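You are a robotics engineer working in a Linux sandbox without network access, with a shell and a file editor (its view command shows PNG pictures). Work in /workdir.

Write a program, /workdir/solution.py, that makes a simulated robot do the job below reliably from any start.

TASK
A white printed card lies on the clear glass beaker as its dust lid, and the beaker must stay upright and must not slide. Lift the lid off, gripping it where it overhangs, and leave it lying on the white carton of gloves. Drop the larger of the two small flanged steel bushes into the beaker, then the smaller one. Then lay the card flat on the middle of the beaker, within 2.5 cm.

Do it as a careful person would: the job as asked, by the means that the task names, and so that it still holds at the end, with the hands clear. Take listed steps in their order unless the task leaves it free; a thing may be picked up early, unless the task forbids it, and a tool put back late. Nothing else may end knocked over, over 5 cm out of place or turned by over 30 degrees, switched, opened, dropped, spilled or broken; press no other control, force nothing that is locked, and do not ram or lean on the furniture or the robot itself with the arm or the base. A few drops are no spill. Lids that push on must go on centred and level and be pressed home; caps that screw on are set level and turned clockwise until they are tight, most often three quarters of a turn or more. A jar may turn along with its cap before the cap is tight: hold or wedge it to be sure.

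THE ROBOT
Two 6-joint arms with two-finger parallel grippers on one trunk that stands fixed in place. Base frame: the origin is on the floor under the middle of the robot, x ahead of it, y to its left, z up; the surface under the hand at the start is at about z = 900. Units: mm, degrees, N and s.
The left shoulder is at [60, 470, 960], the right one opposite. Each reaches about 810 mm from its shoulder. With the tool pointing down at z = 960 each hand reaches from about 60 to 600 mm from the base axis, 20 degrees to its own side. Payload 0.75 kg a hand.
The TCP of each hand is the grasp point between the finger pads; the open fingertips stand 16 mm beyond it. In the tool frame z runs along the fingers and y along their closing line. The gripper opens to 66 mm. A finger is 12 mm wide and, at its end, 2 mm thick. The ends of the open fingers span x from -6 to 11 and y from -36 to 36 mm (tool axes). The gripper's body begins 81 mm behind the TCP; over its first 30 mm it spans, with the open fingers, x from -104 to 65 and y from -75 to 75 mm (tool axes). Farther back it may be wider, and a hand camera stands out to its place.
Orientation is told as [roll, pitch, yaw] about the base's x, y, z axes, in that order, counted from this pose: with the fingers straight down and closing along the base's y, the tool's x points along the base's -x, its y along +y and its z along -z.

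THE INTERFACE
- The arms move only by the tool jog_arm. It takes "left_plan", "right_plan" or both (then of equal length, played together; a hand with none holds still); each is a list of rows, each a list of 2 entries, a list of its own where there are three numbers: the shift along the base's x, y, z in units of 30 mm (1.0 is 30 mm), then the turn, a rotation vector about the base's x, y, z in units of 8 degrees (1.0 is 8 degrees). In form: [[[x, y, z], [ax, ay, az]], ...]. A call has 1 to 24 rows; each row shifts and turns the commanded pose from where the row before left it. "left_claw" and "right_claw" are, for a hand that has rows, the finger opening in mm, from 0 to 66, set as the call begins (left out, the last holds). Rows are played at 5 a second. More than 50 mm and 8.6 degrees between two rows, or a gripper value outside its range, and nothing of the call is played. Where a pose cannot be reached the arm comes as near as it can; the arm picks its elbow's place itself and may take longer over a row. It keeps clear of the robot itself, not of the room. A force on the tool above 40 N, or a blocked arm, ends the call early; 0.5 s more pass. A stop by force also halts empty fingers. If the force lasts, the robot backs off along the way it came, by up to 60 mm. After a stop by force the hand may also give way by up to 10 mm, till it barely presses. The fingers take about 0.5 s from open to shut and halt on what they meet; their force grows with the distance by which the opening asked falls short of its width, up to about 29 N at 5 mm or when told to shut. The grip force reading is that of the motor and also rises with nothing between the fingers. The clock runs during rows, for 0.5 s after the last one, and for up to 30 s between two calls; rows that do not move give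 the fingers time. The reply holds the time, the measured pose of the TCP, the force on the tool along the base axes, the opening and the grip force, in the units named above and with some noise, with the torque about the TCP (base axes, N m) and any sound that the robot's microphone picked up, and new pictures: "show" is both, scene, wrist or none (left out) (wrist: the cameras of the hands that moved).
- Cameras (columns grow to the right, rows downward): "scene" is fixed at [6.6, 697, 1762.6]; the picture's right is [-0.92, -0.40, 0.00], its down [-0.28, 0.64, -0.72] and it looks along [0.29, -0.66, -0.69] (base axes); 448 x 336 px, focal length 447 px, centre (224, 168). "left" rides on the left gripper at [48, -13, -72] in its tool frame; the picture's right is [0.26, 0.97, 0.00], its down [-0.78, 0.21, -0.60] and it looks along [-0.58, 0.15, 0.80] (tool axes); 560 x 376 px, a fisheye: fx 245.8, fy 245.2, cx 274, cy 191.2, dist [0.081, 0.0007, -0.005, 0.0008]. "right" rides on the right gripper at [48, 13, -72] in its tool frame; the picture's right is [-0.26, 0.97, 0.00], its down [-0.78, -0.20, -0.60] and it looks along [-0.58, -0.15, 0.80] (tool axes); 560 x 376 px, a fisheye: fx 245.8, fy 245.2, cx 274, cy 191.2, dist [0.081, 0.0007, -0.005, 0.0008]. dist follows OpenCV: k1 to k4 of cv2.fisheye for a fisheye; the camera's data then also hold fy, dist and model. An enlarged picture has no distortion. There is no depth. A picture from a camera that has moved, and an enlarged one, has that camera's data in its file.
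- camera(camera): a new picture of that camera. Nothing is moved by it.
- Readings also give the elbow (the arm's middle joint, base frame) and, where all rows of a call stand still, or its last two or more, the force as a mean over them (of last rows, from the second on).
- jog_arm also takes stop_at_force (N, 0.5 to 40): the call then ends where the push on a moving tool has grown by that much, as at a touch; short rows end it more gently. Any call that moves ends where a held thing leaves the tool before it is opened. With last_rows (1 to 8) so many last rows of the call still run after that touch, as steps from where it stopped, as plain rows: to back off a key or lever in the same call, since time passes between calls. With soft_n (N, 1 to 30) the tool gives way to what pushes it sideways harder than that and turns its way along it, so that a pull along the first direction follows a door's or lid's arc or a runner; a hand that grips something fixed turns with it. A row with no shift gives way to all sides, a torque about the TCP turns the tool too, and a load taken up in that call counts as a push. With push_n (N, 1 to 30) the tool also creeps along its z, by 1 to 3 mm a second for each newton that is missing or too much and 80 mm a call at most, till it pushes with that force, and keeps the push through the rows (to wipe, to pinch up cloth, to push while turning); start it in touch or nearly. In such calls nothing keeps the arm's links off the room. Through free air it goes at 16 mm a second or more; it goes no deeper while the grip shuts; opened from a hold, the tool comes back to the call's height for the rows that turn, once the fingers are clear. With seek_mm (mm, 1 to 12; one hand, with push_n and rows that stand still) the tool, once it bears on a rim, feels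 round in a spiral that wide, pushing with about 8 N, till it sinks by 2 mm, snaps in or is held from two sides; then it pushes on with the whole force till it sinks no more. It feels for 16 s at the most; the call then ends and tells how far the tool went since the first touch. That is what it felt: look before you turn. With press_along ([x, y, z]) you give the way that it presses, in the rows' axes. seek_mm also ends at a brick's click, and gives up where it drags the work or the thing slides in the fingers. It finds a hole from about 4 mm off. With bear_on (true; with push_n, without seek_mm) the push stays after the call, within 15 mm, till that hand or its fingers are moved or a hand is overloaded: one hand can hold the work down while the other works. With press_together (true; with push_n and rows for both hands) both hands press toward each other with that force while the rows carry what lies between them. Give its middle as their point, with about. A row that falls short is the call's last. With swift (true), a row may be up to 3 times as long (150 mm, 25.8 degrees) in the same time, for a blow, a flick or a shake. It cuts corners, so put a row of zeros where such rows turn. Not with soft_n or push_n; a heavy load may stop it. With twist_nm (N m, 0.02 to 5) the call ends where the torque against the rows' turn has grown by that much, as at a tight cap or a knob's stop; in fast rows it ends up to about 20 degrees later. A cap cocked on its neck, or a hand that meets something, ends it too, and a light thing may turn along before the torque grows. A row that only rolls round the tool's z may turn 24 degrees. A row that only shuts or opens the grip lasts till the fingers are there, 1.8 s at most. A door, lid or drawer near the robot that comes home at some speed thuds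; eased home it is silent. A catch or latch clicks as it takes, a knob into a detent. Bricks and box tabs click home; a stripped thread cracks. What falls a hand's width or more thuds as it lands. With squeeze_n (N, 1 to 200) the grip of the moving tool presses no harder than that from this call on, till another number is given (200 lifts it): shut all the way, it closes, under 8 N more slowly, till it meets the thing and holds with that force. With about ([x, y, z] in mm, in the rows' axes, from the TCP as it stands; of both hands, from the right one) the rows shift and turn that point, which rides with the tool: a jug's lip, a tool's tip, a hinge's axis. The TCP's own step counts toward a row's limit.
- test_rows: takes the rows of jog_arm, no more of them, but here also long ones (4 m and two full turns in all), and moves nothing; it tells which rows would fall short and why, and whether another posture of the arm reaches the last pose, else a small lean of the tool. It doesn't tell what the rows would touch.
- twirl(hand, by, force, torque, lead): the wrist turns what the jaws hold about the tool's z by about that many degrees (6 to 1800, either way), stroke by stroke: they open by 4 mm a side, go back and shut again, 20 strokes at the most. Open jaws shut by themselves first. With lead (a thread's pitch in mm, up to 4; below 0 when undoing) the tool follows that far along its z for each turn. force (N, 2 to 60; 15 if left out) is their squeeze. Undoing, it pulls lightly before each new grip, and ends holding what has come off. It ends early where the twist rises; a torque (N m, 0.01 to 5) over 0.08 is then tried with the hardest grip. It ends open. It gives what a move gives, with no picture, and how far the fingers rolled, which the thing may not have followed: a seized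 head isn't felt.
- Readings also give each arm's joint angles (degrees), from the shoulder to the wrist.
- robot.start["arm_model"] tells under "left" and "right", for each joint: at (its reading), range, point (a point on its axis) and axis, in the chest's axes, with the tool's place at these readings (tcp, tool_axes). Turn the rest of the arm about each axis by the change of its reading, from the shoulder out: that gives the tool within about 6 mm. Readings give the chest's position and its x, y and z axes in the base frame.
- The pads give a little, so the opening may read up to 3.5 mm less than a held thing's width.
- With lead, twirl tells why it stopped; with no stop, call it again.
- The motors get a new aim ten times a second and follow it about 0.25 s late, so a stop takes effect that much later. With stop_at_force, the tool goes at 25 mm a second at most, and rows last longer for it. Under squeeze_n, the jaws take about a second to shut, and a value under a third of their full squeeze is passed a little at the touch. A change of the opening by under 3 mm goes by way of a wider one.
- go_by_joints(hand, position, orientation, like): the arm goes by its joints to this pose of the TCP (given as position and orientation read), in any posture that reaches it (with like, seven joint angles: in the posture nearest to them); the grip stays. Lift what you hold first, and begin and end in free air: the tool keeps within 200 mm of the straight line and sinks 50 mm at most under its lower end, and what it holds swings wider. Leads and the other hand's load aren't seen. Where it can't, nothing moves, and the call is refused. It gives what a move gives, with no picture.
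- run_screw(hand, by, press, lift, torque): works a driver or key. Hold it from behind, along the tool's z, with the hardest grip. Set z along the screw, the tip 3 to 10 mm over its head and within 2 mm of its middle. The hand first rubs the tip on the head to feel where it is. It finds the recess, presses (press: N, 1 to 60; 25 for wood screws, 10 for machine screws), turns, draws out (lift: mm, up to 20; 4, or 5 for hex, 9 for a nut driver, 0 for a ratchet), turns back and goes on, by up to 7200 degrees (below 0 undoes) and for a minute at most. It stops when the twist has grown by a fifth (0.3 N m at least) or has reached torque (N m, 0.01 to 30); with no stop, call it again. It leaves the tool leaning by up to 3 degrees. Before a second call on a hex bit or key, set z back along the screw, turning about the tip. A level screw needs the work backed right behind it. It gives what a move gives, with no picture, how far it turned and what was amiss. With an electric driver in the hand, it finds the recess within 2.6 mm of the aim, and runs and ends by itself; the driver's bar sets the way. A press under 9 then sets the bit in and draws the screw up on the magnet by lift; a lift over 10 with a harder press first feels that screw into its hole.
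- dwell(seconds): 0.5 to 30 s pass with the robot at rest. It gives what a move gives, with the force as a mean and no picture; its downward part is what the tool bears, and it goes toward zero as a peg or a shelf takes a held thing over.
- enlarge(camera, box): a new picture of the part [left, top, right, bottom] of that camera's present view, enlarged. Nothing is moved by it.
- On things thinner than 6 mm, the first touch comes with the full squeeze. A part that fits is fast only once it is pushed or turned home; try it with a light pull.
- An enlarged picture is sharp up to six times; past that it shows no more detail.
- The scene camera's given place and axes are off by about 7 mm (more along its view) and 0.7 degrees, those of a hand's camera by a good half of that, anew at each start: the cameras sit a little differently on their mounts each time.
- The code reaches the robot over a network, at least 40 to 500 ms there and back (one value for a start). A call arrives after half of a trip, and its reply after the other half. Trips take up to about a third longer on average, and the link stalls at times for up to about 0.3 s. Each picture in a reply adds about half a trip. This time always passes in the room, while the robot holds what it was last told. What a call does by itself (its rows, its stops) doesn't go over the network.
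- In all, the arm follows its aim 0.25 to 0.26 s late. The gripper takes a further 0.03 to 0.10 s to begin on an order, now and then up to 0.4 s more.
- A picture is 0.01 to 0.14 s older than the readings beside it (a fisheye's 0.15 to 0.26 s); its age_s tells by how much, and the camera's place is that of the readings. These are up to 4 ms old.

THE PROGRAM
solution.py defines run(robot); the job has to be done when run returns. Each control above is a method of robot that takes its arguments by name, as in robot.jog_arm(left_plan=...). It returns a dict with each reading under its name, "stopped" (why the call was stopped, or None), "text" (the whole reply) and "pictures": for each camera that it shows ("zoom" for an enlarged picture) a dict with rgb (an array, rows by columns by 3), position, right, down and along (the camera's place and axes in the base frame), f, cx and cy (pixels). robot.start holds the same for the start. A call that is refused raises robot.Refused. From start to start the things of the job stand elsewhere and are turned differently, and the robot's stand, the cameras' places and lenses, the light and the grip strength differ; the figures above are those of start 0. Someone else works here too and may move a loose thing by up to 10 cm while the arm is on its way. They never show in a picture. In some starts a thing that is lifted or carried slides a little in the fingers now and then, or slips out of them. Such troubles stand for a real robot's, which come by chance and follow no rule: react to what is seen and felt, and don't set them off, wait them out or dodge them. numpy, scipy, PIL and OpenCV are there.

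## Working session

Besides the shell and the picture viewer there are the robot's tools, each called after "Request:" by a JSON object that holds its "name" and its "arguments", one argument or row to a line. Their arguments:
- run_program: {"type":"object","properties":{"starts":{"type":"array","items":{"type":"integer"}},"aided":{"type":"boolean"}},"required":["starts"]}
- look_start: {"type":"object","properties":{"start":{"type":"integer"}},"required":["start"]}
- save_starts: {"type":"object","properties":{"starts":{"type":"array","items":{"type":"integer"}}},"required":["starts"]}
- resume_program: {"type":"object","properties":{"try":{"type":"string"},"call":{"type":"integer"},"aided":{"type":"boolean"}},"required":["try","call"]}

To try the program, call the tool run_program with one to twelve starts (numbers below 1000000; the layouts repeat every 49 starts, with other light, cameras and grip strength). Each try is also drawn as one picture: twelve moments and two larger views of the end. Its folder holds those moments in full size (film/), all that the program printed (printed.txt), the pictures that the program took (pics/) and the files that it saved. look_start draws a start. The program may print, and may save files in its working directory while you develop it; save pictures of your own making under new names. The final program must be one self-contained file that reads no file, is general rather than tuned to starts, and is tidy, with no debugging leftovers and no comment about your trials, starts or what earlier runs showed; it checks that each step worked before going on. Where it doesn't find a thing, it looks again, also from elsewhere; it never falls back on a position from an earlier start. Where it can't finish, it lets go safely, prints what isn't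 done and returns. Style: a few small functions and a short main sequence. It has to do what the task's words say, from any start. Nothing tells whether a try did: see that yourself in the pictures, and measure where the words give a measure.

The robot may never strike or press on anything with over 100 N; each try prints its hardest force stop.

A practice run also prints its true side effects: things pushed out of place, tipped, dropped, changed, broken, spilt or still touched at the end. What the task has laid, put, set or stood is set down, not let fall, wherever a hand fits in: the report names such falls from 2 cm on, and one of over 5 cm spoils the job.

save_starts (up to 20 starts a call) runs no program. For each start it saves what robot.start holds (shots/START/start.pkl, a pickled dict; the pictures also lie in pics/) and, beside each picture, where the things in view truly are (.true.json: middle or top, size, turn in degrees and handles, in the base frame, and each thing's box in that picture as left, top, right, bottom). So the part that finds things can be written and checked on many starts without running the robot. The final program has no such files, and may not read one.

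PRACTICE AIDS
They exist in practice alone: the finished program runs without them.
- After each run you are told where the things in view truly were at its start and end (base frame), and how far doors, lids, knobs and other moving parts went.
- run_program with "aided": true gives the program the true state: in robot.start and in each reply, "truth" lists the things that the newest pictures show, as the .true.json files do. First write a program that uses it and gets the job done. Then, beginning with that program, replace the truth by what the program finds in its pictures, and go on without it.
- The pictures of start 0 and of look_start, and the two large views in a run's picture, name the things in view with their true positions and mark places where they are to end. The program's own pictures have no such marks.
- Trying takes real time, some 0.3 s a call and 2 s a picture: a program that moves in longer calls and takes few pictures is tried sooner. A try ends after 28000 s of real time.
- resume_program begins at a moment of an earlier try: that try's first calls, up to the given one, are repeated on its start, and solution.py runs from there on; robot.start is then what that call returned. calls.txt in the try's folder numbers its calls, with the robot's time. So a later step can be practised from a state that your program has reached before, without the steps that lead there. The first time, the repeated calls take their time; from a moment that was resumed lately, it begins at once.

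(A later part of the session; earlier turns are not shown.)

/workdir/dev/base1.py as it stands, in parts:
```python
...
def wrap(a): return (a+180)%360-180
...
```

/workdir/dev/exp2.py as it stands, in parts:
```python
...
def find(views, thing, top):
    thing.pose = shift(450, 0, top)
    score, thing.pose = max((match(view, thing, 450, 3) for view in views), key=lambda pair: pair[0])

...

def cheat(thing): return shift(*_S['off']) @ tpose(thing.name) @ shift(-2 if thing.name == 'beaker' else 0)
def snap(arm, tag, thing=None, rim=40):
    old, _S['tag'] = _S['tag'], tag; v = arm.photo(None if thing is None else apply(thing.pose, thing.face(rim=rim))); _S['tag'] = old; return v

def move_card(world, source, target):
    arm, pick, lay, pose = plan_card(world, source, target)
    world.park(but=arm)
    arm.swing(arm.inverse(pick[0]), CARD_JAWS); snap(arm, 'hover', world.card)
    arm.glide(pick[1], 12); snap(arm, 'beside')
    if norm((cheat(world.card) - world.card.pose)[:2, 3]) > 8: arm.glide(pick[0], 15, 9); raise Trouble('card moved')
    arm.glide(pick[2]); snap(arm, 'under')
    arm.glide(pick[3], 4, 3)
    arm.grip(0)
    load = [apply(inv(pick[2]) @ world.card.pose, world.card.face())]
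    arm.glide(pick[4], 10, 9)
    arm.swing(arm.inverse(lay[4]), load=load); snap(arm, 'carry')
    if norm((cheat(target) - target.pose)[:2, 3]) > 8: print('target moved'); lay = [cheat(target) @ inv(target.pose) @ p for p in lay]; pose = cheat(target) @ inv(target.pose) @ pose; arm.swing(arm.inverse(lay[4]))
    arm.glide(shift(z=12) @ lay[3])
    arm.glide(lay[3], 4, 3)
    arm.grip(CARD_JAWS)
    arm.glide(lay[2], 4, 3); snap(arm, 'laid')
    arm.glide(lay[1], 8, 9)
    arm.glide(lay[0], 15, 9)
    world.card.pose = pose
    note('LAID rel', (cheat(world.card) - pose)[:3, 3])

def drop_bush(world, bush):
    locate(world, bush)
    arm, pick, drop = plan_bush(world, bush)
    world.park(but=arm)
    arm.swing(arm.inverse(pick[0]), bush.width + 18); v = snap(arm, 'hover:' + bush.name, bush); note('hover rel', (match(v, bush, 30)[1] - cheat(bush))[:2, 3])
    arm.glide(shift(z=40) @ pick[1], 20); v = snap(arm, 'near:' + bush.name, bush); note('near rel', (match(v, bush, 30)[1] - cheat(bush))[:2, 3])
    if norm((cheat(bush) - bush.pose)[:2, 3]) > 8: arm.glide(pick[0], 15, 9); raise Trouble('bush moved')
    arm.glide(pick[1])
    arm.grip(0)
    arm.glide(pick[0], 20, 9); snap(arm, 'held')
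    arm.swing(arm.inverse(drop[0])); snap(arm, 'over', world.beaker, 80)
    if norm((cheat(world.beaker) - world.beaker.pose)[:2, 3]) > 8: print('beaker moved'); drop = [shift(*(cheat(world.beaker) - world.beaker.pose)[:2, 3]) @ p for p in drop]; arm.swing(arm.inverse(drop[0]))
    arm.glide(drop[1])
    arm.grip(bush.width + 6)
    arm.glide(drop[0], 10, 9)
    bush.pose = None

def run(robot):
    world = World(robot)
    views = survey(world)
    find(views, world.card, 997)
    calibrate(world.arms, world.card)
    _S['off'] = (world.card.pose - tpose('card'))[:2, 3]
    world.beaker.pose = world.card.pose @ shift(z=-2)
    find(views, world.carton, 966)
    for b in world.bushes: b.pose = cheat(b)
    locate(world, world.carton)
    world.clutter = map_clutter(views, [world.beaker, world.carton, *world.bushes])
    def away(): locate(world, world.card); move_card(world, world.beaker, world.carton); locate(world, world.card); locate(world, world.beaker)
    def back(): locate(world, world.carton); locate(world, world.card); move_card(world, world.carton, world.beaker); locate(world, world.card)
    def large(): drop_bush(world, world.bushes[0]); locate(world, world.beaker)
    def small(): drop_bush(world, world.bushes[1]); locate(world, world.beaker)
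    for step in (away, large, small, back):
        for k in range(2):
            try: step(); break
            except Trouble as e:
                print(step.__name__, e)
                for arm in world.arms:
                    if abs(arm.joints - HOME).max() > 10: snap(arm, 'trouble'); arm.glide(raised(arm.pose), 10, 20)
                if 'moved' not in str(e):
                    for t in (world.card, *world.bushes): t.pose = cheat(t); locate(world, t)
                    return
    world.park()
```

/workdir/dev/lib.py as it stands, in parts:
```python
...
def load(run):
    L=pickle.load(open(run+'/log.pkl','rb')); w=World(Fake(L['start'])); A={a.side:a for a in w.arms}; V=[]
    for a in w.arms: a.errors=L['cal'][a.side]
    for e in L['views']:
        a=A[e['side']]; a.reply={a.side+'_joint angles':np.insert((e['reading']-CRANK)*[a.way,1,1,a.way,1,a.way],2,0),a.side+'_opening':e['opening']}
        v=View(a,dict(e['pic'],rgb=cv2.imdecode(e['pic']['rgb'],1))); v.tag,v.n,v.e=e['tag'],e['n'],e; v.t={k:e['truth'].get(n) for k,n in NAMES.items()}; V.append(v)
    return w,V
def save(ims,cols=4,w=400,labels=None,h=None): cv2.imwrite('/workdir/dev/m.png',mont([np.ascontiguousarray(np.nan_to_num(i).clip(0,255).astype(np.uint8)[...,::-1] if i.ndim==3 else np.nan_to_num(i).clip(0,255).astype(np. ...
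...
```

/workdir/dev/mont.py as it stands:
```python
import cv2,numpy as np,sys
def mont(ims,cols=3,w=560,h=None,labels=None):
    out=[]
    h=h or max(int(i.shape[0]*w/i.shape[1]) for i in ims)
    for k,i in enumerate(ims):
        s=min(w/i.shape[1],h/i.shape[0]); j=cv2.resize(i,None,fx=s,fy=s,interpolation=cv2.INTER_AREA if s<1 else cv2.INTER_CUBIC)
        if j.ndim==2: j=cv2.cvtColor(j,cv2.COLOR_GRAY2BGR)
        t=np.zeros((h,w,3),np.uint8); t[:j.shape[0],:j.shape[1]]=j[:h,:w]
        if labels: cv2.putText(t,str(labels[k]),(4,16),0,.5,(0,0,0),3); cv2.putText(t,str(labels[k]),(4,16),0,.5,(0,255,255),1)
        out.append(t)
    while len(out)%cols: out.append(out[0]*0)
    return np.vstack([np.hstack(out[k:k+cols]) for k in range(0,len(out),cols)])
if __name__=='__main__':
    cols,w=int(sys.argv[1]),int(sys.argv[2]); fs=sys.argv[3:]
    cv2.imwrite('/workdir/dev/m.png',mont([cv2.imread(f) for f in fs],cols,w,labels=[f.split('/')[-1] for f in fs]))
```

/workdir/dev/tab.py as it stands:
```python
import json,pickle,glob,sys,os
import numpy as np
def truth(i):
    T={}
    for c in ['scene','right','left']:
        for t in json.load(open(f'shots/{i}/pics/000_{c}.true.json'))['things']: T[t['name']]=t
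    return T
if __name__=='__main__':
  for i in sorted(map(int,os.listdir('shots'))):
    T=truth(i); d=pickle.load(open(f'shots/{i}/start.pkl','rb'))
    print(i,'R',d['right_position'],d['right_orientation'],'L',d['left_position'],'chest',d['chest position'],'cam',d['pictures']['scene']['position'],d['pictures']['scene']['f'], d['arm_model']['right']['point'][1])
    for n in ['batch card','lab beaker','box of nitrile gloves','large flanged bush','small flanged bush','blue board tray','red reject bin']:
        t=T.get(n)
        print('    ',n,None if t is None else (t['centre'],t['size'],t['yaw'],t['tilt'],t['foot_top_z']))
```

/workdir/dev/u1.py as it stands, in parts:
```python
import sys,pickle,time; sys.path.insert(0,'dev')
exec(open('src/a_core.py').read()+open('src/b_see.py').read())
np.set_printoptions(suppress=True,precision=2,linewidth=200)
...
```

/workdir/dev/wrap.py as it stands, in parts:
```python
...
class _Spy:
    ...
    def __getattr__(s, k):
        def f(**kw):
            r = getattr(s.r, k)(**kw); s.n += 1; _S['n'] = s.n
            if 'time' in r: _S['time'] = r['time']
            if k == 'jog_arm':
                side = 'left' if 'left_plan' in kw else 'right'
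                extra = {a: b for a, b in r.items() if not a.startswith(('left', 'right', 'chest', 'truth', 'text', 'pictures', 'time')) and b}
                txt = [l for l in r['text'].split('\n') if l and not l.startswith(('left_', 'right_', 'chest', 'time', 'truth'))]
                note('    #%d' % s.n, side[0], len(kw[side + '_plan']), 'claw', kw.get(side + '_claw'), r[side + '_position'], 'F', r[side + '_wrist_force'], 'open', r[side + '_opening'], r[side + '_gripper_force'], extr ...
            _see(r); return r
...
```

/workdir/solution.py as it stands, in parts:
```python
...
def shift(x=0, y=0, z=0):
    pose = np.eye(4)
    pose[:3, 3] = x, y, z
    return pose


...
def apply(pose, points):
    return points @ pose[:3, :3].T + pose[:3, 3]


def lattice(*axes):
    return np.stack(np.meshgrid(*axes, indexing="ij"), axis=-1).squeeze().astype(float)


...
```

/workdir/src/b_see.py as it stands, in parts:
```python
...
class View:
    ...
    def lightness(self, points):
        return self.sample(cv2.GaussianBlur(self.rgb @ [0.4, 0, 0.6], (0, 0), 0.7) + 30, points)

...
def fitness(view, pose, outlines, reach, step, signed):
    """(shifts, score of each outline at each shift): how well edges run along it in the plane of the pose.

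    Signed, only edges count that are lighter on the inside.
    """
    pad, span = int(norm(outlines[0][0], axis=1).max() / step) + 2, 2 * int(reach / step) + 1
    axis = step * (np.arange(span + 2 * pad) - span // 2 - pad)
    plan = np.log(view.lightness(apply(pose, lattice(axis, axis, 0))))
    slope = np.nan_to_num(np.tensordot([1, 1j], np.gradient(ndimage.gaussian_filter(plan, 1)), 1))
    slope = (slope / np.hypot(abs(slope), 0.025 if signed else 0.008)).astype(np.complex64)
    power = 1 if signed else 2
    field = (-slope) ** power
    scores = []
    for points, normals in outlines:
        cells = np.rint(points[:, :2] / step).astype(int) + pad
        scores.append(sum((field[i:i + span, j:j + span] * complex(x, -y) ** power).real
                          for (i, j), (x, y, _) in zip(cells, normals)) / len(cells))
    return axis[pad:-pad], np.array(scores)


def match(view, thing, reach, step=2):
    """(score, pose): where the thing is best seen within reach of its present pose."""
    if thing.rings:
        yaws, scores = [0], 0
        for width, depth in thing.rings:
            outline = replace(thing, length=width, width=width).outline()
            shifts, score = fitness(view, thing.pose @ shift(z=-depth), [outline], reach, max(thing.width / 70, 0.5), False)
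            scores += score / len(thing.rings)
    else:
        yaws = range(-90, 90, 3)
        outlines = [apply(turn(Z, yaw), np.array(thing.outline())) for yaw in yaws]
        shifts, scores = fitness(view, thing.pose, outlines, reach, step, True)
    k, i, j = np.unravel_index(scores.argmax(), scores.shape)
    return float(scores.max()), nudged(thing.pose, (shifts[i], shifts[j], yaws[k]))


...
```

```bash
cd /workdir; for s in 0 1 2 3 4 13; do echo == $s; tail -1 runs/011_start$s/notes.txt | cut -c1-12; grep -E "seen|LAID|rel |< match" runs/011_start$s/notes.txt | awk '/seen/{f=1} f' | sed -E 's/< match.*-> \(([0-9.]+),.*/S\1/; s/<\[.*ERR\[[^]]*\]//' | cut -c13- | tr '\n' ' ' | sed 's/  */ /g'; echo; done; awk '/> move_card/{f=1} f' runs/011_start0/notes.txt | grep -v -E "miss|match|locate" | cut -c1-170 | head -90
```

```text
== 0
 509.2  530 
seen carton rel [0.2 1.6] S0.99 seen card rel [0.1 0. ] LAID rel [2.2 0.6 0. ] S0.80 seen card rel [0.2 0.5] S0.77 seen beaker rel [3. 0.] S0.87 seen large bush rel [0.5 0.1] S0.87 hover rel [0.9 0.7] S0.12 near rel [-114.4 20.4] S0.85 seen large bush rel [ 0.6 -0. ] S0.87 hover rel [0.5 0.5] S0.96 near rel [1. 0.6] S0.72 seen beaker rel [3. 0.] S0.96 seen small bush rel [0. 0.] S0.91 hover rel [1. 0.5] S0.96 near rel [1. 1.] S0.78 seen beaker rel [ 3. -1.] S0.89 seen carton rel [0.2 1.2] S0.78 seen card rel [0.1 0.7] LAID rel [1. 2.1 0. ] S0.98 seen card rel [-0.1 0.1] 
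== 1
 533.8  560 
seen carton rel [ 451.1 -128.2] S0.63 seen carton rel [ 363.6 -121.4] S0.97 seen card rel [-0.1 -0.2] LAID rel [ 0.3 -1.3 0. ] S0.65 seen card rel [-64.3 -39.1] S0.78 seen card rel [4.3 7.6] S0.72 seen beaker rel [1. 3.] S0.94 seen large bush rel [-0.6 -1. ] S0.80 hover rel [-0.6 -1.5] S0.75 near rel [-0.7 -3. ] S0.73 seen beaker rel [1. 3.] S0.97 seen small bush rel [-0.3 -0.6] S0.83 hover rel [-0.1 -1.1] S0.83 near rel [-1.4 -2.1] S0.70 seen beaker rel [0. 4.] S0.88 seen carton rel [ 1.6 -2.5] S0.64 seen card rel [ 1.2 -1.1] LAID rel [1. 0. 0.] S0.97 seen card rel [ 0.1 -0.3] 
== 2
 552.4  564 
seen carton rel [0. 1.4] S0.97 seen card rel [0.5 0.3] LAID rel [-0.5 0.4 0. ] S0.76 seen card rel [-0.1 0.1] S0.70 seen beaker rel [0. 4.] S0.94 seen large bush rel [-0.1 0.7] S0.77 hover rel [0.3 0.4] S0.89 near rel [0.2 1.1] S0.76 seen beaker rel [0. 3.] S0.97 seen small bush rel [-0. 1.1] S0.88 hover rel [0.6 1.4] S0.96 near rel [1.3 1.6] S0.73 seen beaker rel [-1. 2.] S0.89 seen carton rel [-0.1 1.4] S0.77 seen card rel [-1.7 -0.2] LAID rel [ 3. -3. 0.] S0.96 seen card rel [0.7 0.2] 
== 3
 565.1  580 
seen carton rel [ 2. -1.2] S0.96 seen card rel [-0.2 0.2] LAID rel [-2.9 1.8 0. ] S0.71 seen card rel [ 3.8 -1.4] S0.65 seen beaker rel [-2.1 6. ] S0.57 seen beaker rel [-4.1 5. ] S0.92 seen large bush rel [ 0.5 -1. ] S0.79 hover rel [ 0.5 -1. ] S0.88 near rel [ 0. -0.5] S0.66 seen beaker rel [-2. 4.1] S0.95 seen small bush rel [-2.1 -1.3] S0.91 hover rel [-2.3 -1.8] S0.88 near rel [-1.9 -1.9] S0.62 seen beaker rel [-2. 6.1] S0.53 seen beaker rel [-4.1 6.1] S0.88 seen carton rel [ 1.7 -1.1] S0.71 seen card rel [ 3.9 -1.4] LAID rel [3. 3. 0.] S0.98 seen card rel [ 0.3 -0. ] 
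== 4
 520.1  547 
seen carton rel [-4. -0.4] S0.97 seen card rel [-0.4 0.1] LAID rel [ 2.8 -6.1 0. ] S0.64 seen card rel [-0.8 0.6] S0.63 seen beaker rel [1. 2.8] S0.92 seen large bush rel [-0.3 2.1] S0.71 hover rel [-1. 2.7] S0.86 near rel [-1.7 2.6] S0.55 seen beaker rel [1.9 1.5] S0.97 seen small bush rel [0.5 0.2] S0.91 hover rel [-2.1 1.4] S0.98 near rel [-2.4 2.3] S0.54 seen beaker rel [-1.4 3.2] S0.90 seen carton rel [-3.5 -0.6] S0.69 seen card rel [-2.8 0.2] LAID rel [-6.9 0.8 0. ] S0.98 seen card rel [-0.3 0.4] 
== 13
 567.1  592 
seen carton rel [ 3. -1.5] S0.96 seen card rel [0.2 0.5] LAID rel [-1. -0.8 0. ] S0.81 seen card rel [ 1.3 -1. ] S0.61 seen beaker rel [0.1 4.5] S0.94 seen large bush rel [0. 0.] S0.76 hover rel [ 0.8 -0.8] S0.14 near rel [113.1 -28.3] S0.88 seen large bush rel [ 0.5 -0.2] S0.92 hover rel [0.2 0.7] S0.94 near rel [-0.3 0.6] S0.63 seen beaker rel [1.5 4.6] S0.71 seen small bush rel [0.2 0.7] S0.79 hover rel [0.4 0.3] S0.88 near rel [0.8 0.5] S0.62 seen beaker rel [0.8 3.9] S0.83 seen carton rel [ 2.9 -1.5] S0.82 seen card rel [ 1.5 -1.1] LAID rel [-0.5 -3.4 0. ] S0.96 seen card rel [0.3 0.3] 
 229.3  214 > move_card (., beaker<[490.2 -23.4 995. ] -87.6> ERR[2.2 1.6 0. ], carton<[ 404.4 -335.8  966. ] -19.0> ERR[0.4 3.2 0. ])
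 229.3  214 > plan_card (., beaker<[490.2 -23.4 995. ] -87.6> ERR[2.2 1.6 0. ], carton<[ 404.4 -335.8  966. ] -19.0> ERR[0.4 3.2 0. ])
 229.3  215 < plan_card (beaker<[490.2 -23.4 995. ] -87.6> ERR[2.2 1.6 0. ], carton<[ 404.4 -335.8  966. ] -19.0> ERR[0.4 3.2 0. ]) -> (right, (<[ 476.3 -132.8 1092.5] 16
 236.3  222     #77 r 24 claw 30 [468.2, -126.8, 1087.3] F [3.3, 1.6, 5.8] open 30.0 0.0  ["right joints allow a turn about the tool's z of: [190.0, -160.0]"]
 237.8  223     #78 r 4 claw 30 [469.2, -127.7, 1086.5] F [1.9, 0.3, -0.7] open 30.0 0.0  ["right joints allow a turn about the tool's z of: [190.0, -160.0]"]
 241.5  229     #80 r 12 claw None [465.6, -127.0, 995.5] F [-5.1, 0.1, -2.7] open 30.0 0.0  ["right joints allow a turn about the tool's z of: [210.0, -140.0]"]
 244.9  234     #82 r 11 claw None [479.1, -79.2, 994.6] F [4.6, 1.4, -0.7] open 30.0 0.0  ["right joints allow a turn about the tool's z of: [200.0, -140.0]"]
 246.7  236     #83 r 5 claw None [477.4, -78.5, 995.3] F [4.1, 2.9, -1.1] open 30.0 0.1  ["right joints allow a turn about the tool's z of: [200.0, -140.0]"]
 249.6  240     #85 r 9 claw None [476.9, -79.1, 1015.2] F [5.9, 0.9, -1.0] open 30.0 0.0  ["right joints allow a turn about the tool's z of: [200.0, -140.0]"]
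 249.6  240         T batch card [491.0, -25.0, 1000.0] 93.0 6
 251.0  242     #86 r 2 claw 0 [476.8, -79.1, 1014.8] F [-0.4, -0.3, -0.7] open 1.2 29.0  ["right joints allow a turn about the tool's z of: [200.0, -140.0]"]
 251.0  242         T batch card [491.0, -22.0, 1009.0] 93.0 10
 254.2  247     #87 r 12 claw None [477.8, -79.7, 1086.2] F [-4.7, -1.2, -3.6] open 1.2 28.5  ["right joints allow a turn about the tool's z of: [180.0, -160.0]"]
 254.2  247         T batch card [491.0, -22.0, 1081.0] 93.0 10
 259.7  255     #88 r 24 claw None [370.0, -415.6, 1087.3] F [12.9, -3.7, 0.6] open 1.2 30.0  ["right joints allow a turn about the tool's z of: [200.0, -150.0]"]
 259.7  255         T batch card [397.0, -363.0, 1082.0] 78.0 10
 260.9  257     #89 r 2 claw None [369.6, -415.7, 1087.4] F [-2.9, 5.3, -2.1] open 1.2 28.8  ["right joints allow a turn about the tool's z of: [190.0, -150.0]"]
 265.0  263     #91 r 15 claw None [370.5, -416.7, 1004.1] F [4.8, -2.8, -1.7] open 1.2 29.3  ["right joints allow a turn about the tool's z of: [210.0, -130.0]"]
 265.0  263         T batch card [399.0, -364.0, 997.0] 79.0 10
 267.4  266     #92 r 8 claw None [369.2, -415.7, 991.3] F [5.2, -2.0, -3.7] open 1.2 28.5  ["right joints allow a turn about the tool's z of: [220.0, -130.0]"]
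 267.4  266         T batch card [398.0, -364.0, 984.0] 79.0 10
 268.8  268     #93 r 2 claw 30 [369.6, -415.9, 991.1] F [6.2, -4.7, -3.9] open 30.3 0.1  ["right joints allow a turn about the tool's z of: [220.0, -130.0]"]
 268.8  268         T batch card [397.0, -365.0, 974.0] 79.0 7
 271.8  272     #94 r 11 claw None [369.2, -413.7, 966.3] F [0.5, 1.9, -4.1] open 30.3 0.0  ["right joints allow a turn about the tool's z of: [220.0, -120.0]"]
 271.8  272         T batch card [397.0, -364.0, 967.0] 78.0 0
 275.2  276     #96 r 11 claw None [346.4, -458.5, 966.6] F [-2.5, 2.5, -4.9] open 30.3 0.0  ["right joints allow a turn about the tool's z of: [220.0, -120.0]"]
 278.6  280     #97 r 13 claw None [346.4, -459.8, 1088.1] F [2.9, -1.3, -0.6] open 30.3 0.1  ["right joints allow a turn about the tool's z of: [200.0, -140.0]"]
 278.6  280 LAID rel [2.2 0.6 0. ]
 278.6  280 < move_card (beaker<[490.2 -23.4 995. ] -87.6> ERR[2.2 1.6 0. ], carton<[ 404.4 -335.8  966. ] -19.0> ERR[0.4 3.2 0. ]) -> None cpu 1.1
 284.3  285     #98 r 24 claw 66 [384.0, -397.4, 1167.3] F [-12.5, -0.5, -13.4] open 66.0 0.1  ["right joints allow a turn about the tool's z of: [70.0, -270.0]"]
 286.9  288     #99 r 9 claw 66 [389.9, -389.8, 1187.2] F [0.8, 0.0, -3.4] open 66.0 0.1  ["right joints allow a turn about the tool's z of: [60.0, -280.0]"]
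 286.9  289 seen card<[ 397.4 -361.9  968. ] -101.8> ERR[0.4 2.1 0. ] rel [0.2 0.5]
 293.0  295     #101 r 24 claw 66 [438.6, -63.8, 1171.2] F [14.3, 18.0, 16.2] open 66.0 0.0  ["right joints allow a turn about the tool's z of: [20.0, -320.0]"]
 293.0  296 seen beaker<[489.2 -23.4 995. ] -87.6> ERR[1.2 1.6 0. ] rel [3. 0.]
 293.0  296 > drop_bush (., large bush<[284.2 -17.4 922. ] -169.0> ERR[0.2 1.6 0. ])
 297.2  300     #103 r 14 claw 66 [286.5, -42.5, 1082.8] F [8.7, 14.4, 9.0] open 66.0 0.0  ["right joints allow a turn about the tool's z of: [30.0, -310.0]"]
 297.2  301 seen large bush<[284.7 -17.3 922. ] -169.0> ERR[0.7 1.7 0. ] rel [0.5 0.1]
 297.2  301 > plan_bush (., large bush<[284.7 -17.3 922. ] -169.0> ERR[0.7 1.7 0. ])
 297.2  302 < plan_bush (large bush<[284.7 -17.3 922. ] -169.0> ERR[0.7 1.7 0. ]) -> (right, (<[ 285.6  -15.6 1058.4] -120.0>, <[285.6 -15.6 922.4] -120.0>), (<[ 489.6  -
 303.9  308     #105 r 24 claw 43 [287.3, -22.8, 1062.3] F [-7.7, -18.0, -9.6] open 42.9 0.1  ["right joints allow a turn about the tool's z of: [140.0, -200.0]"]
 306.5  311     #106 r 9 claw 43 [287.1, -20.0, 1059.2] F [-7.1, -14.6, -11.5] open 42.9 0.1  ["right joints allow a turn about the tool's z of: [170.0, -180.0]"]
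 306.5  312 hover rel [0.9 0.7]
 309.4  315     #108 r 9 claw None [285.3, -15.4, 962.1] F [-3.4, -3.9, -3.9] open 42.9 0.1  ["right joints allow a turn about the tool's z of: [170.0, -180.0]"]
 309.4  315         T large flanged bush [377.0, -13.0, 911.0] -157.0 0
 311.2  316     #109 r 5 claw None [285.9, -16.5, 962.0] F [5.9, 15.2, 4.2] open 42.9 0.0  ["right joints allow a turn about the tool's z of: [170.0, -180.0]"]
 311.2  317 near rel [-114.4   20.4]
 314.6  320     #111 r 11 claw None [287.5, -18.8, 1059.0] F [-4.6, -9.3, -7.7] open 42.9 0.1  ["right joints allow a turn about the tool's z of: [170.0, -180.0]"]
 314.6  320 ! drop_bush TROUBLE bush moved
 317.0  323     #113 r 6 claw None [287.5, -19.8, 1070.4] F [0.1, 1.9, 0.4] open 42.9 0.0  ["right joints allow a turn about the tool's z of: [170.0, -180.0]"]
 317.0  323 > drop_bush (., large bush<[284.7 -17.3 922. ] -169.0> ERR[-92.3  -4.3   0. ])
 322.7  328     #114 r 24 claw 66 [300.8, -37.0, 1080.1] F [4.7, 8.8, -0.1] open 66.0 0.0  ["right joints allow a turn about the tool's z of: [70.0, -270.0]"]
 323.7  329     #115 r 1 claw 66 [300.9, -37.0, 1080.4] F [-5.5, -7.7, -6.8] open 66.0 0.0  ["right joints allow a turn about the tool's z of: [70.0, -270.0]"]
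 323.7  331 seen large bush<[377.8 -11.4 922. ] -169.0> ERR[0.8 1.6 0. ] rel [ 0.6 -0. ]
 323.7  331 > plan_bush (., large bush<[377.8 -11.4 922. ] -169.0> ERR[0.8 1.6 0. ])
 323.7  331 < plan_bush (large bush<[377.8 -11.4 922. ] -169.0> ERR[0.8 1.6 0. ]) -> (right, (<[ 378.6  -10.4 1058.7] -130.0>, <[378.6 -10.4 922.7] -130.0>), (<[ 489.6  -
 330.3  336     #117 r 24 claw 43 [380.2, -10.6, 1059.4] F [-2.7, -3.1, 2.5] open 42.9 0.0  ["right joints allow a turn about the tool's z of: [160.0, -180.0]"]
 331.5  337     #118 r 1 claw 43 [379.0, -11.5, 1058.5] F [-1.5, -1.8, -1.9] open 42.9 0.1  ["right joints allow a turn about the tool's z of: [160.0, -180.0]"]
 331.5  339 hover rel [0.5 0.5]
 334.5  341     #120 r 9 claw None [380.3, -10.7, 961.1] F [4.8, 6.9, 1.7] open 42.9 0.1  ["right joints allow a turn about the tool's z of: [160.0, -180.0]"]
 336.2  343     #121 r 5 claw None [378.0, -11.7, 960.9] F [6.1, 9.5, 1.6] open 42.9 0.1  ["right joints allow a turn about the tool's z of: [160.0, -180.0]"]
 338.0  344     #122 r 5 claw None [379.1, -11.8, 962.9] F [-0.2, 0.4, -2.3] open 42.9 0.1  ["right joints allow a turn about the tool's z of: [160.0, -180.0]"]
 338.0  345 near rel [1.  0.6]
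 341.2  348     #124 r 10 claw None [377.7, -11.8, 922.8] F [-2.1, -3.9, -2.3] open 42.9 0.0  ["right joints allow a turn about the tool's z of: [160.0, -180.0]"]
 342.5  350     #125 r 2 claw 0 [377.7, -11.7, 923.1] F [-4.1, -6.9, -0.4] open 20.7 29.1  ["right joints allow a turn about the tool's z of: [160.0, -180.0]"]
 345.6  354     #126 r 11 claw None [377.4, -13.4, 1060.2] F [-10.5, -17.1, -12.1] open 20.7 29.2  ["right joints allow a turn about the tool's z of: [160.0, -180.0]"]
 345.6  354         T large flanged bush [375.0, -14.0, 1049.0] -157.0 0
 348.9  361     #128 r 11 claw None [487.8, -22.2, 1056.3] F [8.7, 9.3, 4.4] open 20.7 29.1  ["right joints allow a turn about the tool's z of: [170.0, -170.0]"]
 348.9  361         T large flanged bush [488.0, -22.0, 1046.0] -158.0 10
 352.1  366     #130 r 10 claw None [488.6, -23.0, 1009.6] F [-0.1, 0.9, -3.5] open 20.7 29.1  ["right joints allow a turn about the tool's z of: [170.0, -170.0]"]
 352.1  366         T large flanged bush [489.0, -23.0, 999.0] -158.0 10
 353.9  369     #131 r 5 claw None [488.3, -23.0, 1013.0] F [5.5, 7.2, 0.4] open 20.7 28.8  ["right joints allow a turn about the tool's z of: [170.0, -170.0]"]
 353.9  369         T large flanged bush [489.0, -23.0, 1002.0] -158.0 10
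 356.1  371     #132 r 2 claw 31 [488.0, -22.7, 1013.0] F [5.3, 6.1, 4.3] open 31.2 0.0 {'heard': 'thud'} ["right joints allow a turn about the tool's z of: [170.0, -170.
 356.1  371         T large flanged bush [491.0, -20.0, 915.0] -160.0 0
 358.7  374     #133 r 9 claw None [488.6, -25.2, 1059.2] F [-14.1, -14.6, -11.7] open 31.2 0.0  ["right joints allow a turn about the tool's z of: [170.0, -170.0]"]
 358.7  374 < drop_bush (large bush) -> None cpu 1.0
 364.5  379     #134 r 24 claw 66 [453.3, -52.0, 1147.8] F [5.8, 4.7, -2.1] open 66.0 0.0  ["right joints allow a turn about the tool's z of: [60.0, -280.0]"]
 367.7  382     #135 r 12 claw 66 [438.5, -62.6, 1169.4] F [13.3, 14.9, 13.5] open 66.0 0.0  ["right joints allow a turn about the tool's z of: [20.0, -320.0]"]
 367.7  383 seen beaker<[489.2 -23.4 995. ] -87.6> ERR[1.2 1.6 0. ] rel [3. 0.]
 367.7  383 > drop_bush (., small bush<[275.2  36.6 920. ] 1.0> ERR[0.2 1.6 0. ])
 373.6  389     #137 r 24 claw 66 [389.2, -435.3, 1239.2] F [12.2, 3.6, 13.6] open 66.0 0.1  ["right joints allow a turn about the tool's z of: [150.0, -190.0]"]
 376.6  391     #138 r 11 claw 66 [348.5, -474.6, 1236.3] F [4.3, -1.5, 8.5] open 66.0 0.0  ["right joints allow a turn about the tool's z of: [170.0, -170.0]"]
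 382.3  396     #139 l 24 claw 66 [302.4, 52.0, 1082.0] F [-14.3, 19.1, -11.6] open 66.0 0.1  ["left joints allow a turn about the tool's z of: [250.0, -100.0]"]
 384.0  398     #140 l 5 claw 66 [297.4, 46.4, 1078.7] F [-3.2, 2.2, -2.9] open 66.0 0.0  ["left joints allow a turn about the tool's z of: [250.0, -100.0]"]
 384.0  400 seen small bush<[275.2  36.6 920. ] 1.0> ERR[0.2 1.6 0. ] rel [0. 0.]
 384.0  400 > plan_bush (., small bush<[275.2  36.6 920. ] 1.0> ERR[0.2 1.6 0. ])
 384.0  400 < plan_bush (small bush<[275.2  36.6 920. ] 1.0> ERR[0.2 1.6 0. ]) -> (right, (<[ 275.6   37.9 1058.7] -110.0>, <[275.6  37.9 922.7] -110.0>), (<[ 489.6  -22.
 390.7  407     #142 l 24 claw 66 [351.9, 467.2, 1233.3] F [11.1, -1.5, 12.6] open 66.0 0.2  ["left joints allow a turn about the tool's z of: [170.0, -170.0]"]
 392.3  408     #143 l 4 claw 66 [350.7, 468.7, 1233.4] F [5.1, 2.5, 9.7] open 66.0 0.1  ["left joints allow a turn about the tool's z of: [170.0, -170.0]"]
 397.8  413     #144 r 24 claw 36 [283.9, 29.8, 1063.0] F [-3.0, -7.3, -0.5] open 36.0 0.0  ["right joints allow a turn about the tool's z of: [170.0, -170.0]"]
```

View /workdir/runs/011_start0/film.png

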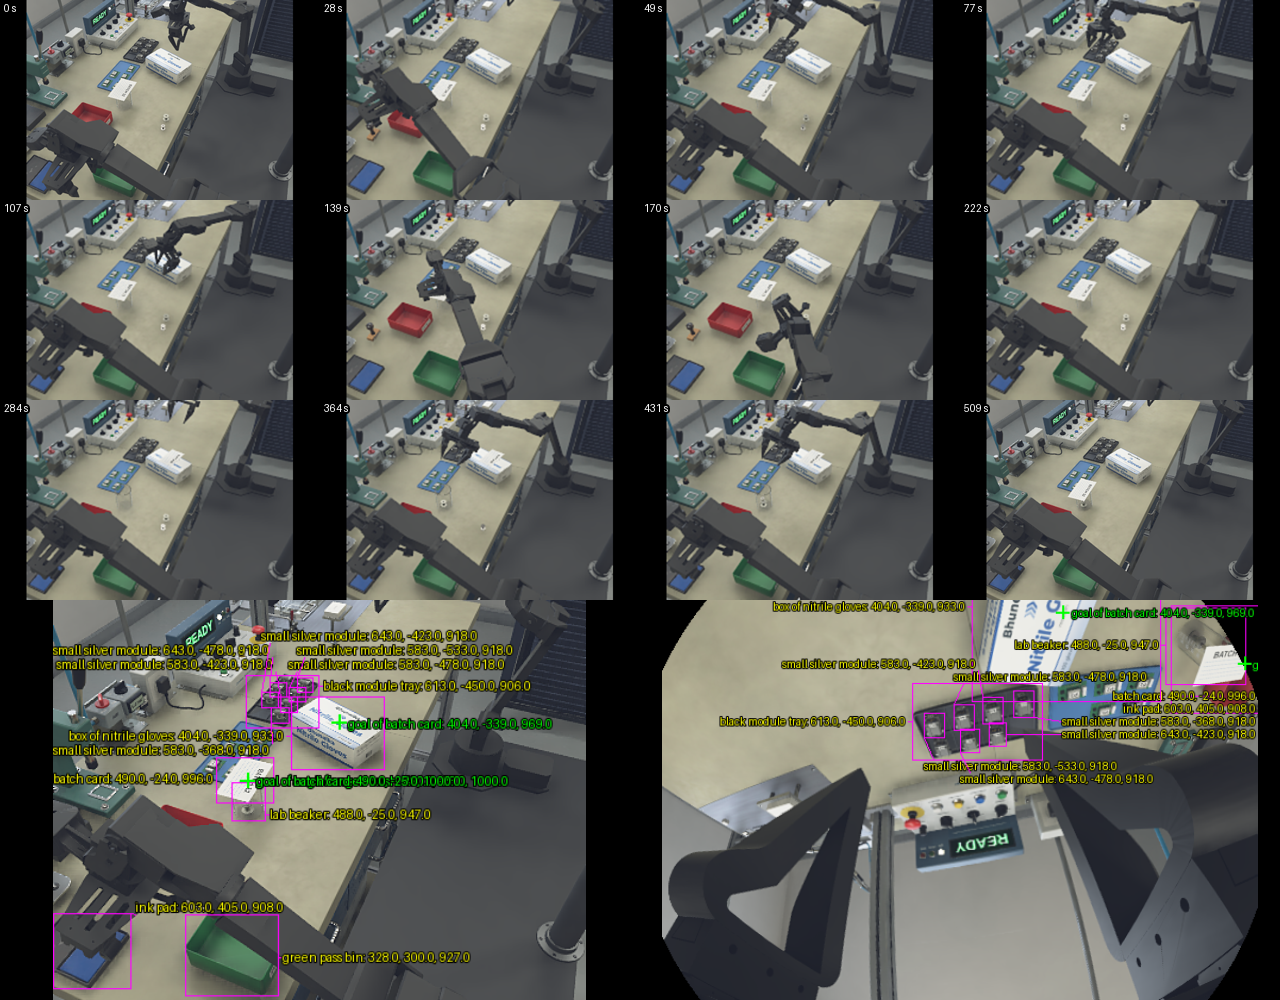

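```bash
cd /workdir && cat > dev/u5.py <<'EOF'
from lib import *
ims=[];lab=[]
for run in sys.argv[1:]:
    w,V=load(run)
    vs=[v for v in V if not v.tag.startswith('calib') and v.n>0 and 'small' not in v.tag and not v.tag.startswith('survey')][:18]
    ims+=[v.rgb for v in vs]; lab+=[f'{v.n} {v.tag}' for v in vs]
save(ims,6,300,lab)
EOF
python3 dev/u5.py runs/011_start1 runs/011_start3
```

```text
(no output)
```

View /workdir/dev/m.png

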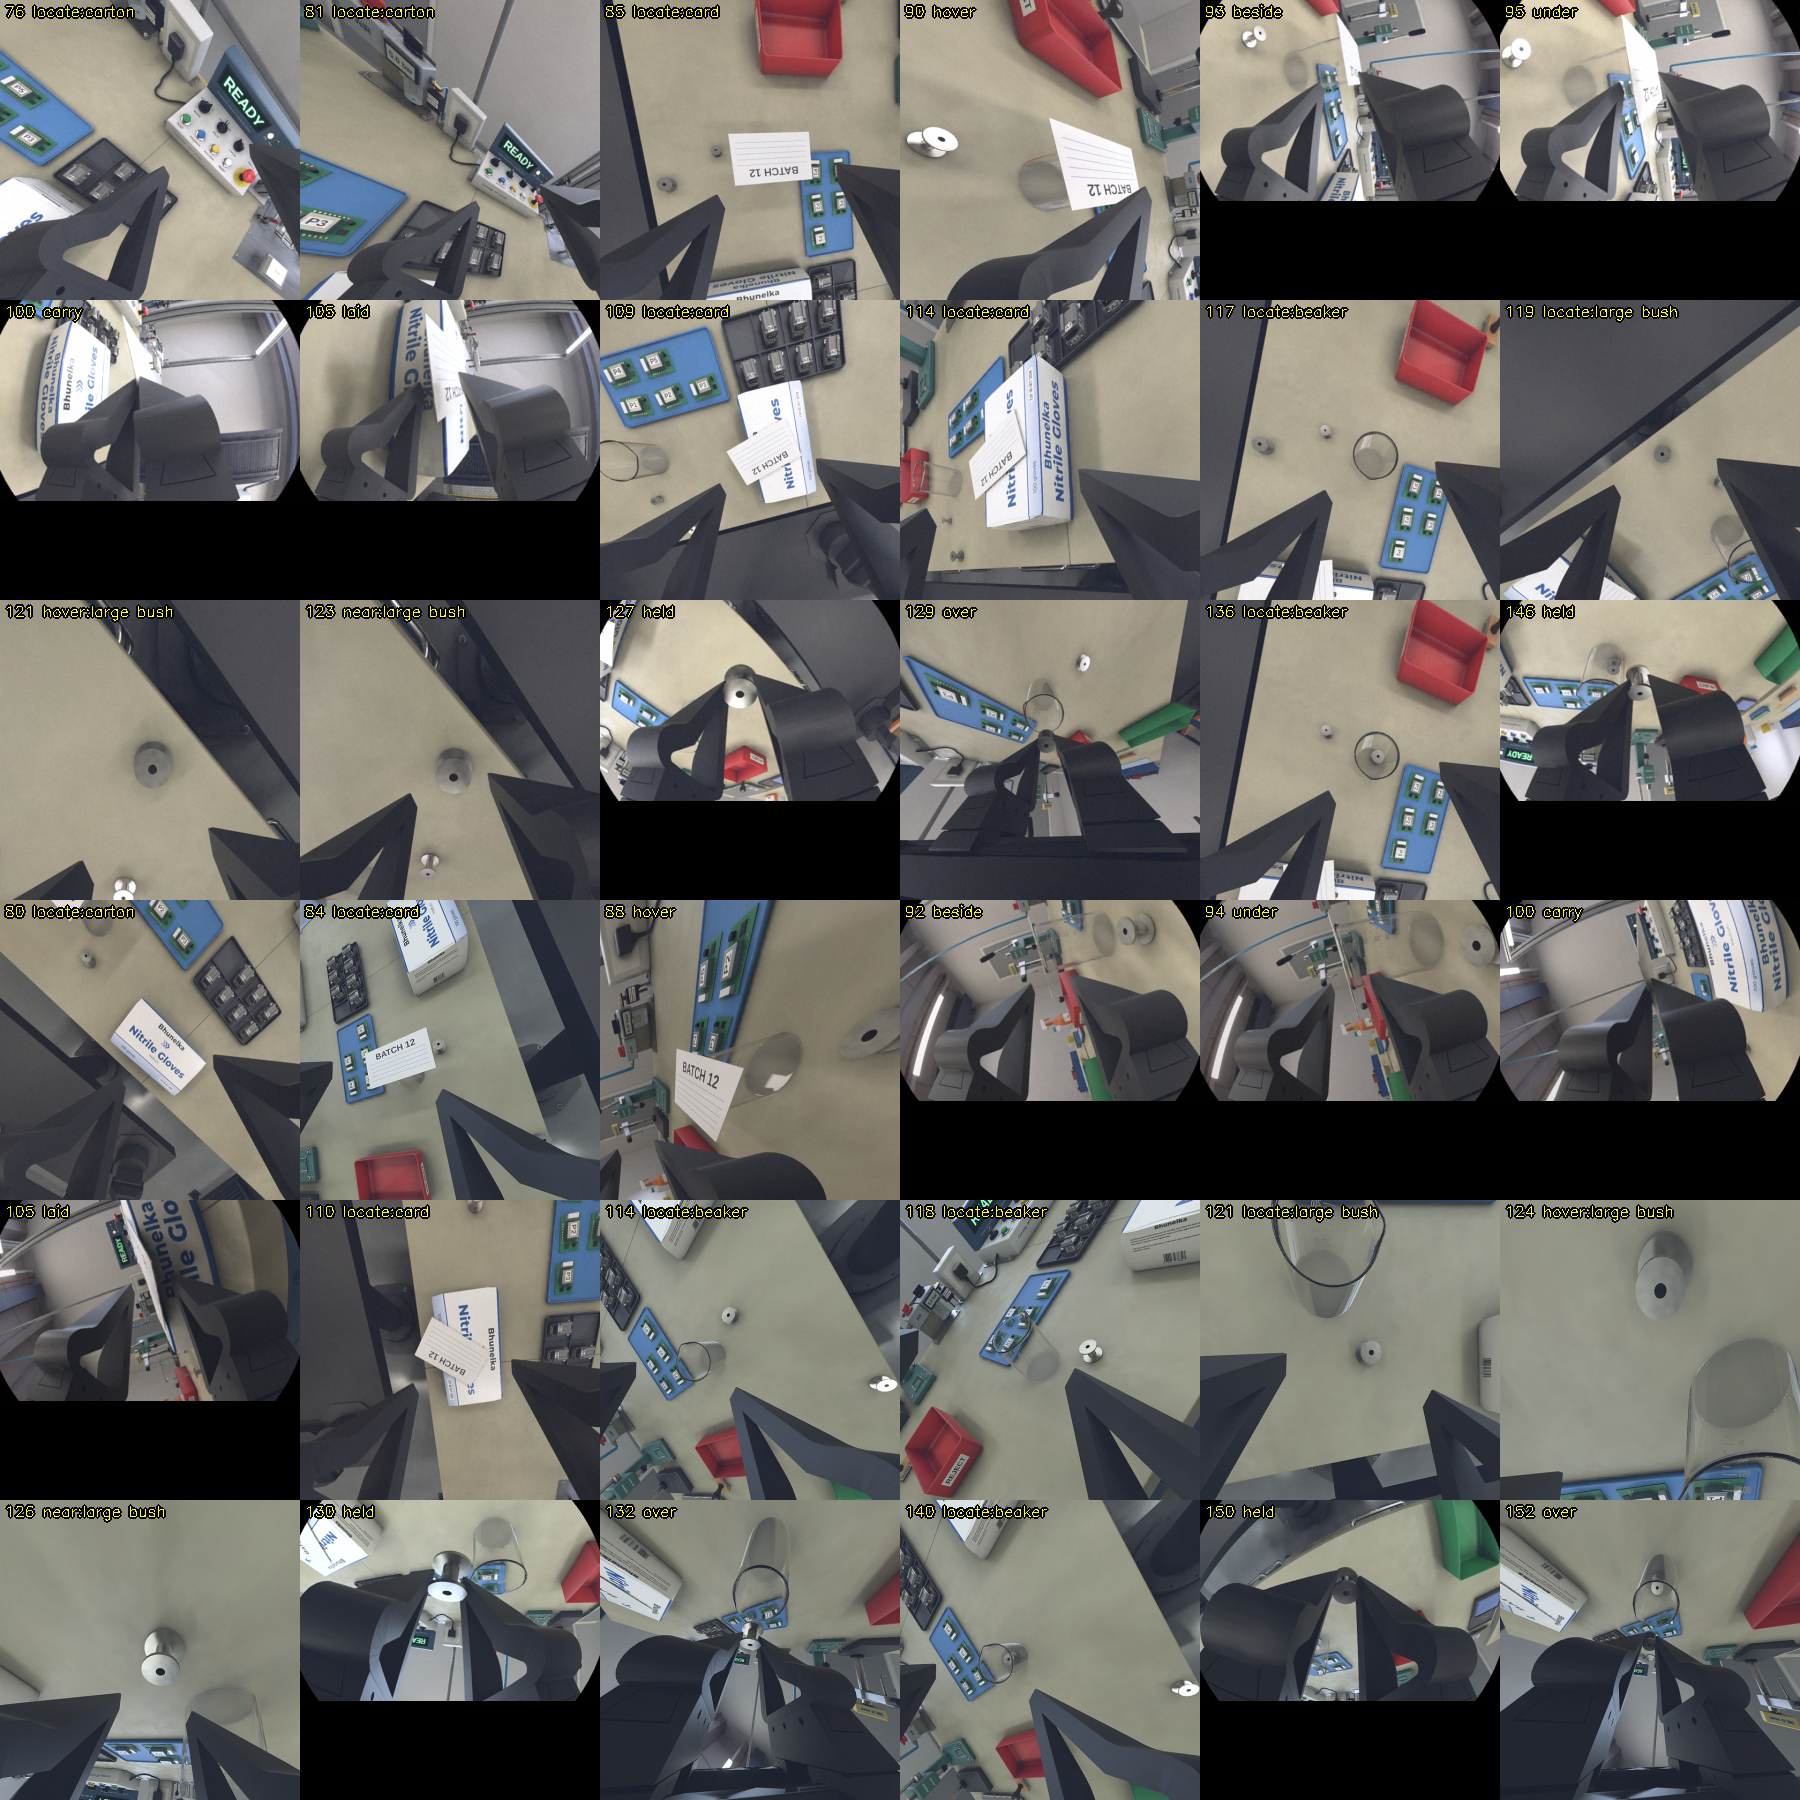

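```bash
cd /workdir && python3 - <<'EOF'
s=open('src/b_see.py').read()
s=s.replace('''    pad, span = int(norm(outlines[0][0], axis=1).max() / step) + 2, 2 * int(reach / step) + 1
    axis = step * (np.arange(span + 2 * pad) - span // 2 - pad)
    plan = np.log(view.lightness(apply(pose, lattice(axis, axis, 0))))
''','''    pad = int(norm(outlines[0][0], axis=1).max() / step) + 2
    xs, ys = (step * np.arange(-cells, cells + 1) for cells in np.broadcast_to(reach, 2) // step + pad)
    plan = np.log(view.lightness(apply(pose, lattice(xs, ys, 0))))
''').replace("field[i:i + span, j:j + span]","field[i:i - 2 * pad, j:j - 2 * pad]").replace("return axis[pad:-pad], np.array(scores)","return (xs[pad:-pad], ys[pad:-pad]), np.array(scores)").replace("(shifts[i], shifts[j], yaws[k])","(shifts[X][i], shifts[Y][j], yaws[k])")
open('src/b_see.py','w').write(s)
s=open('dev/exp2.py').read()
s=s.replace("shift(450, 0, top)","shift(430, 0, top)").replace("match(view, thing, 450, 3)","match(view, thing, (250 if top > 990 else 150, 520), 3)").replace("shift(-2 if","shift(2 if")
s=s.replace("    find(views, world.carton, 966)\n","    find(views, world.carton, 966)\n    if norm((cheat(world.carton) - world.carton.pose)[:2, 3]) > 30: print('carton lost'); world.carton.pose = cheat(world.carton)\n")
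s=s.replace("; snap(arm, 'under')","").replace("; snap(arm, 'laid')","").replace("snap(arm, 'over', world.beaker, 80)","snap(arm, 'over', world.beaker, 20)")
open('dev/exp2.py','w').write(s)
s=open('dev/wrap.py').read()
s=s.replace("('left_', 'right_', 'chest', 'time', 'truth'))]","('left_', 'right_', 'chest', 'time', 'truth', 'left joints', 'right joints'))]")
open('dev/wrap.py','w').write(s)
EOF
cat src/?_*.py dev/exp2.py dev/wrap.py > solution.py; python3 dev/dry.py runs/011_start1 | tail -3
```

```text
cheated large bush
cheated small bush
286.3999999999997 98
```

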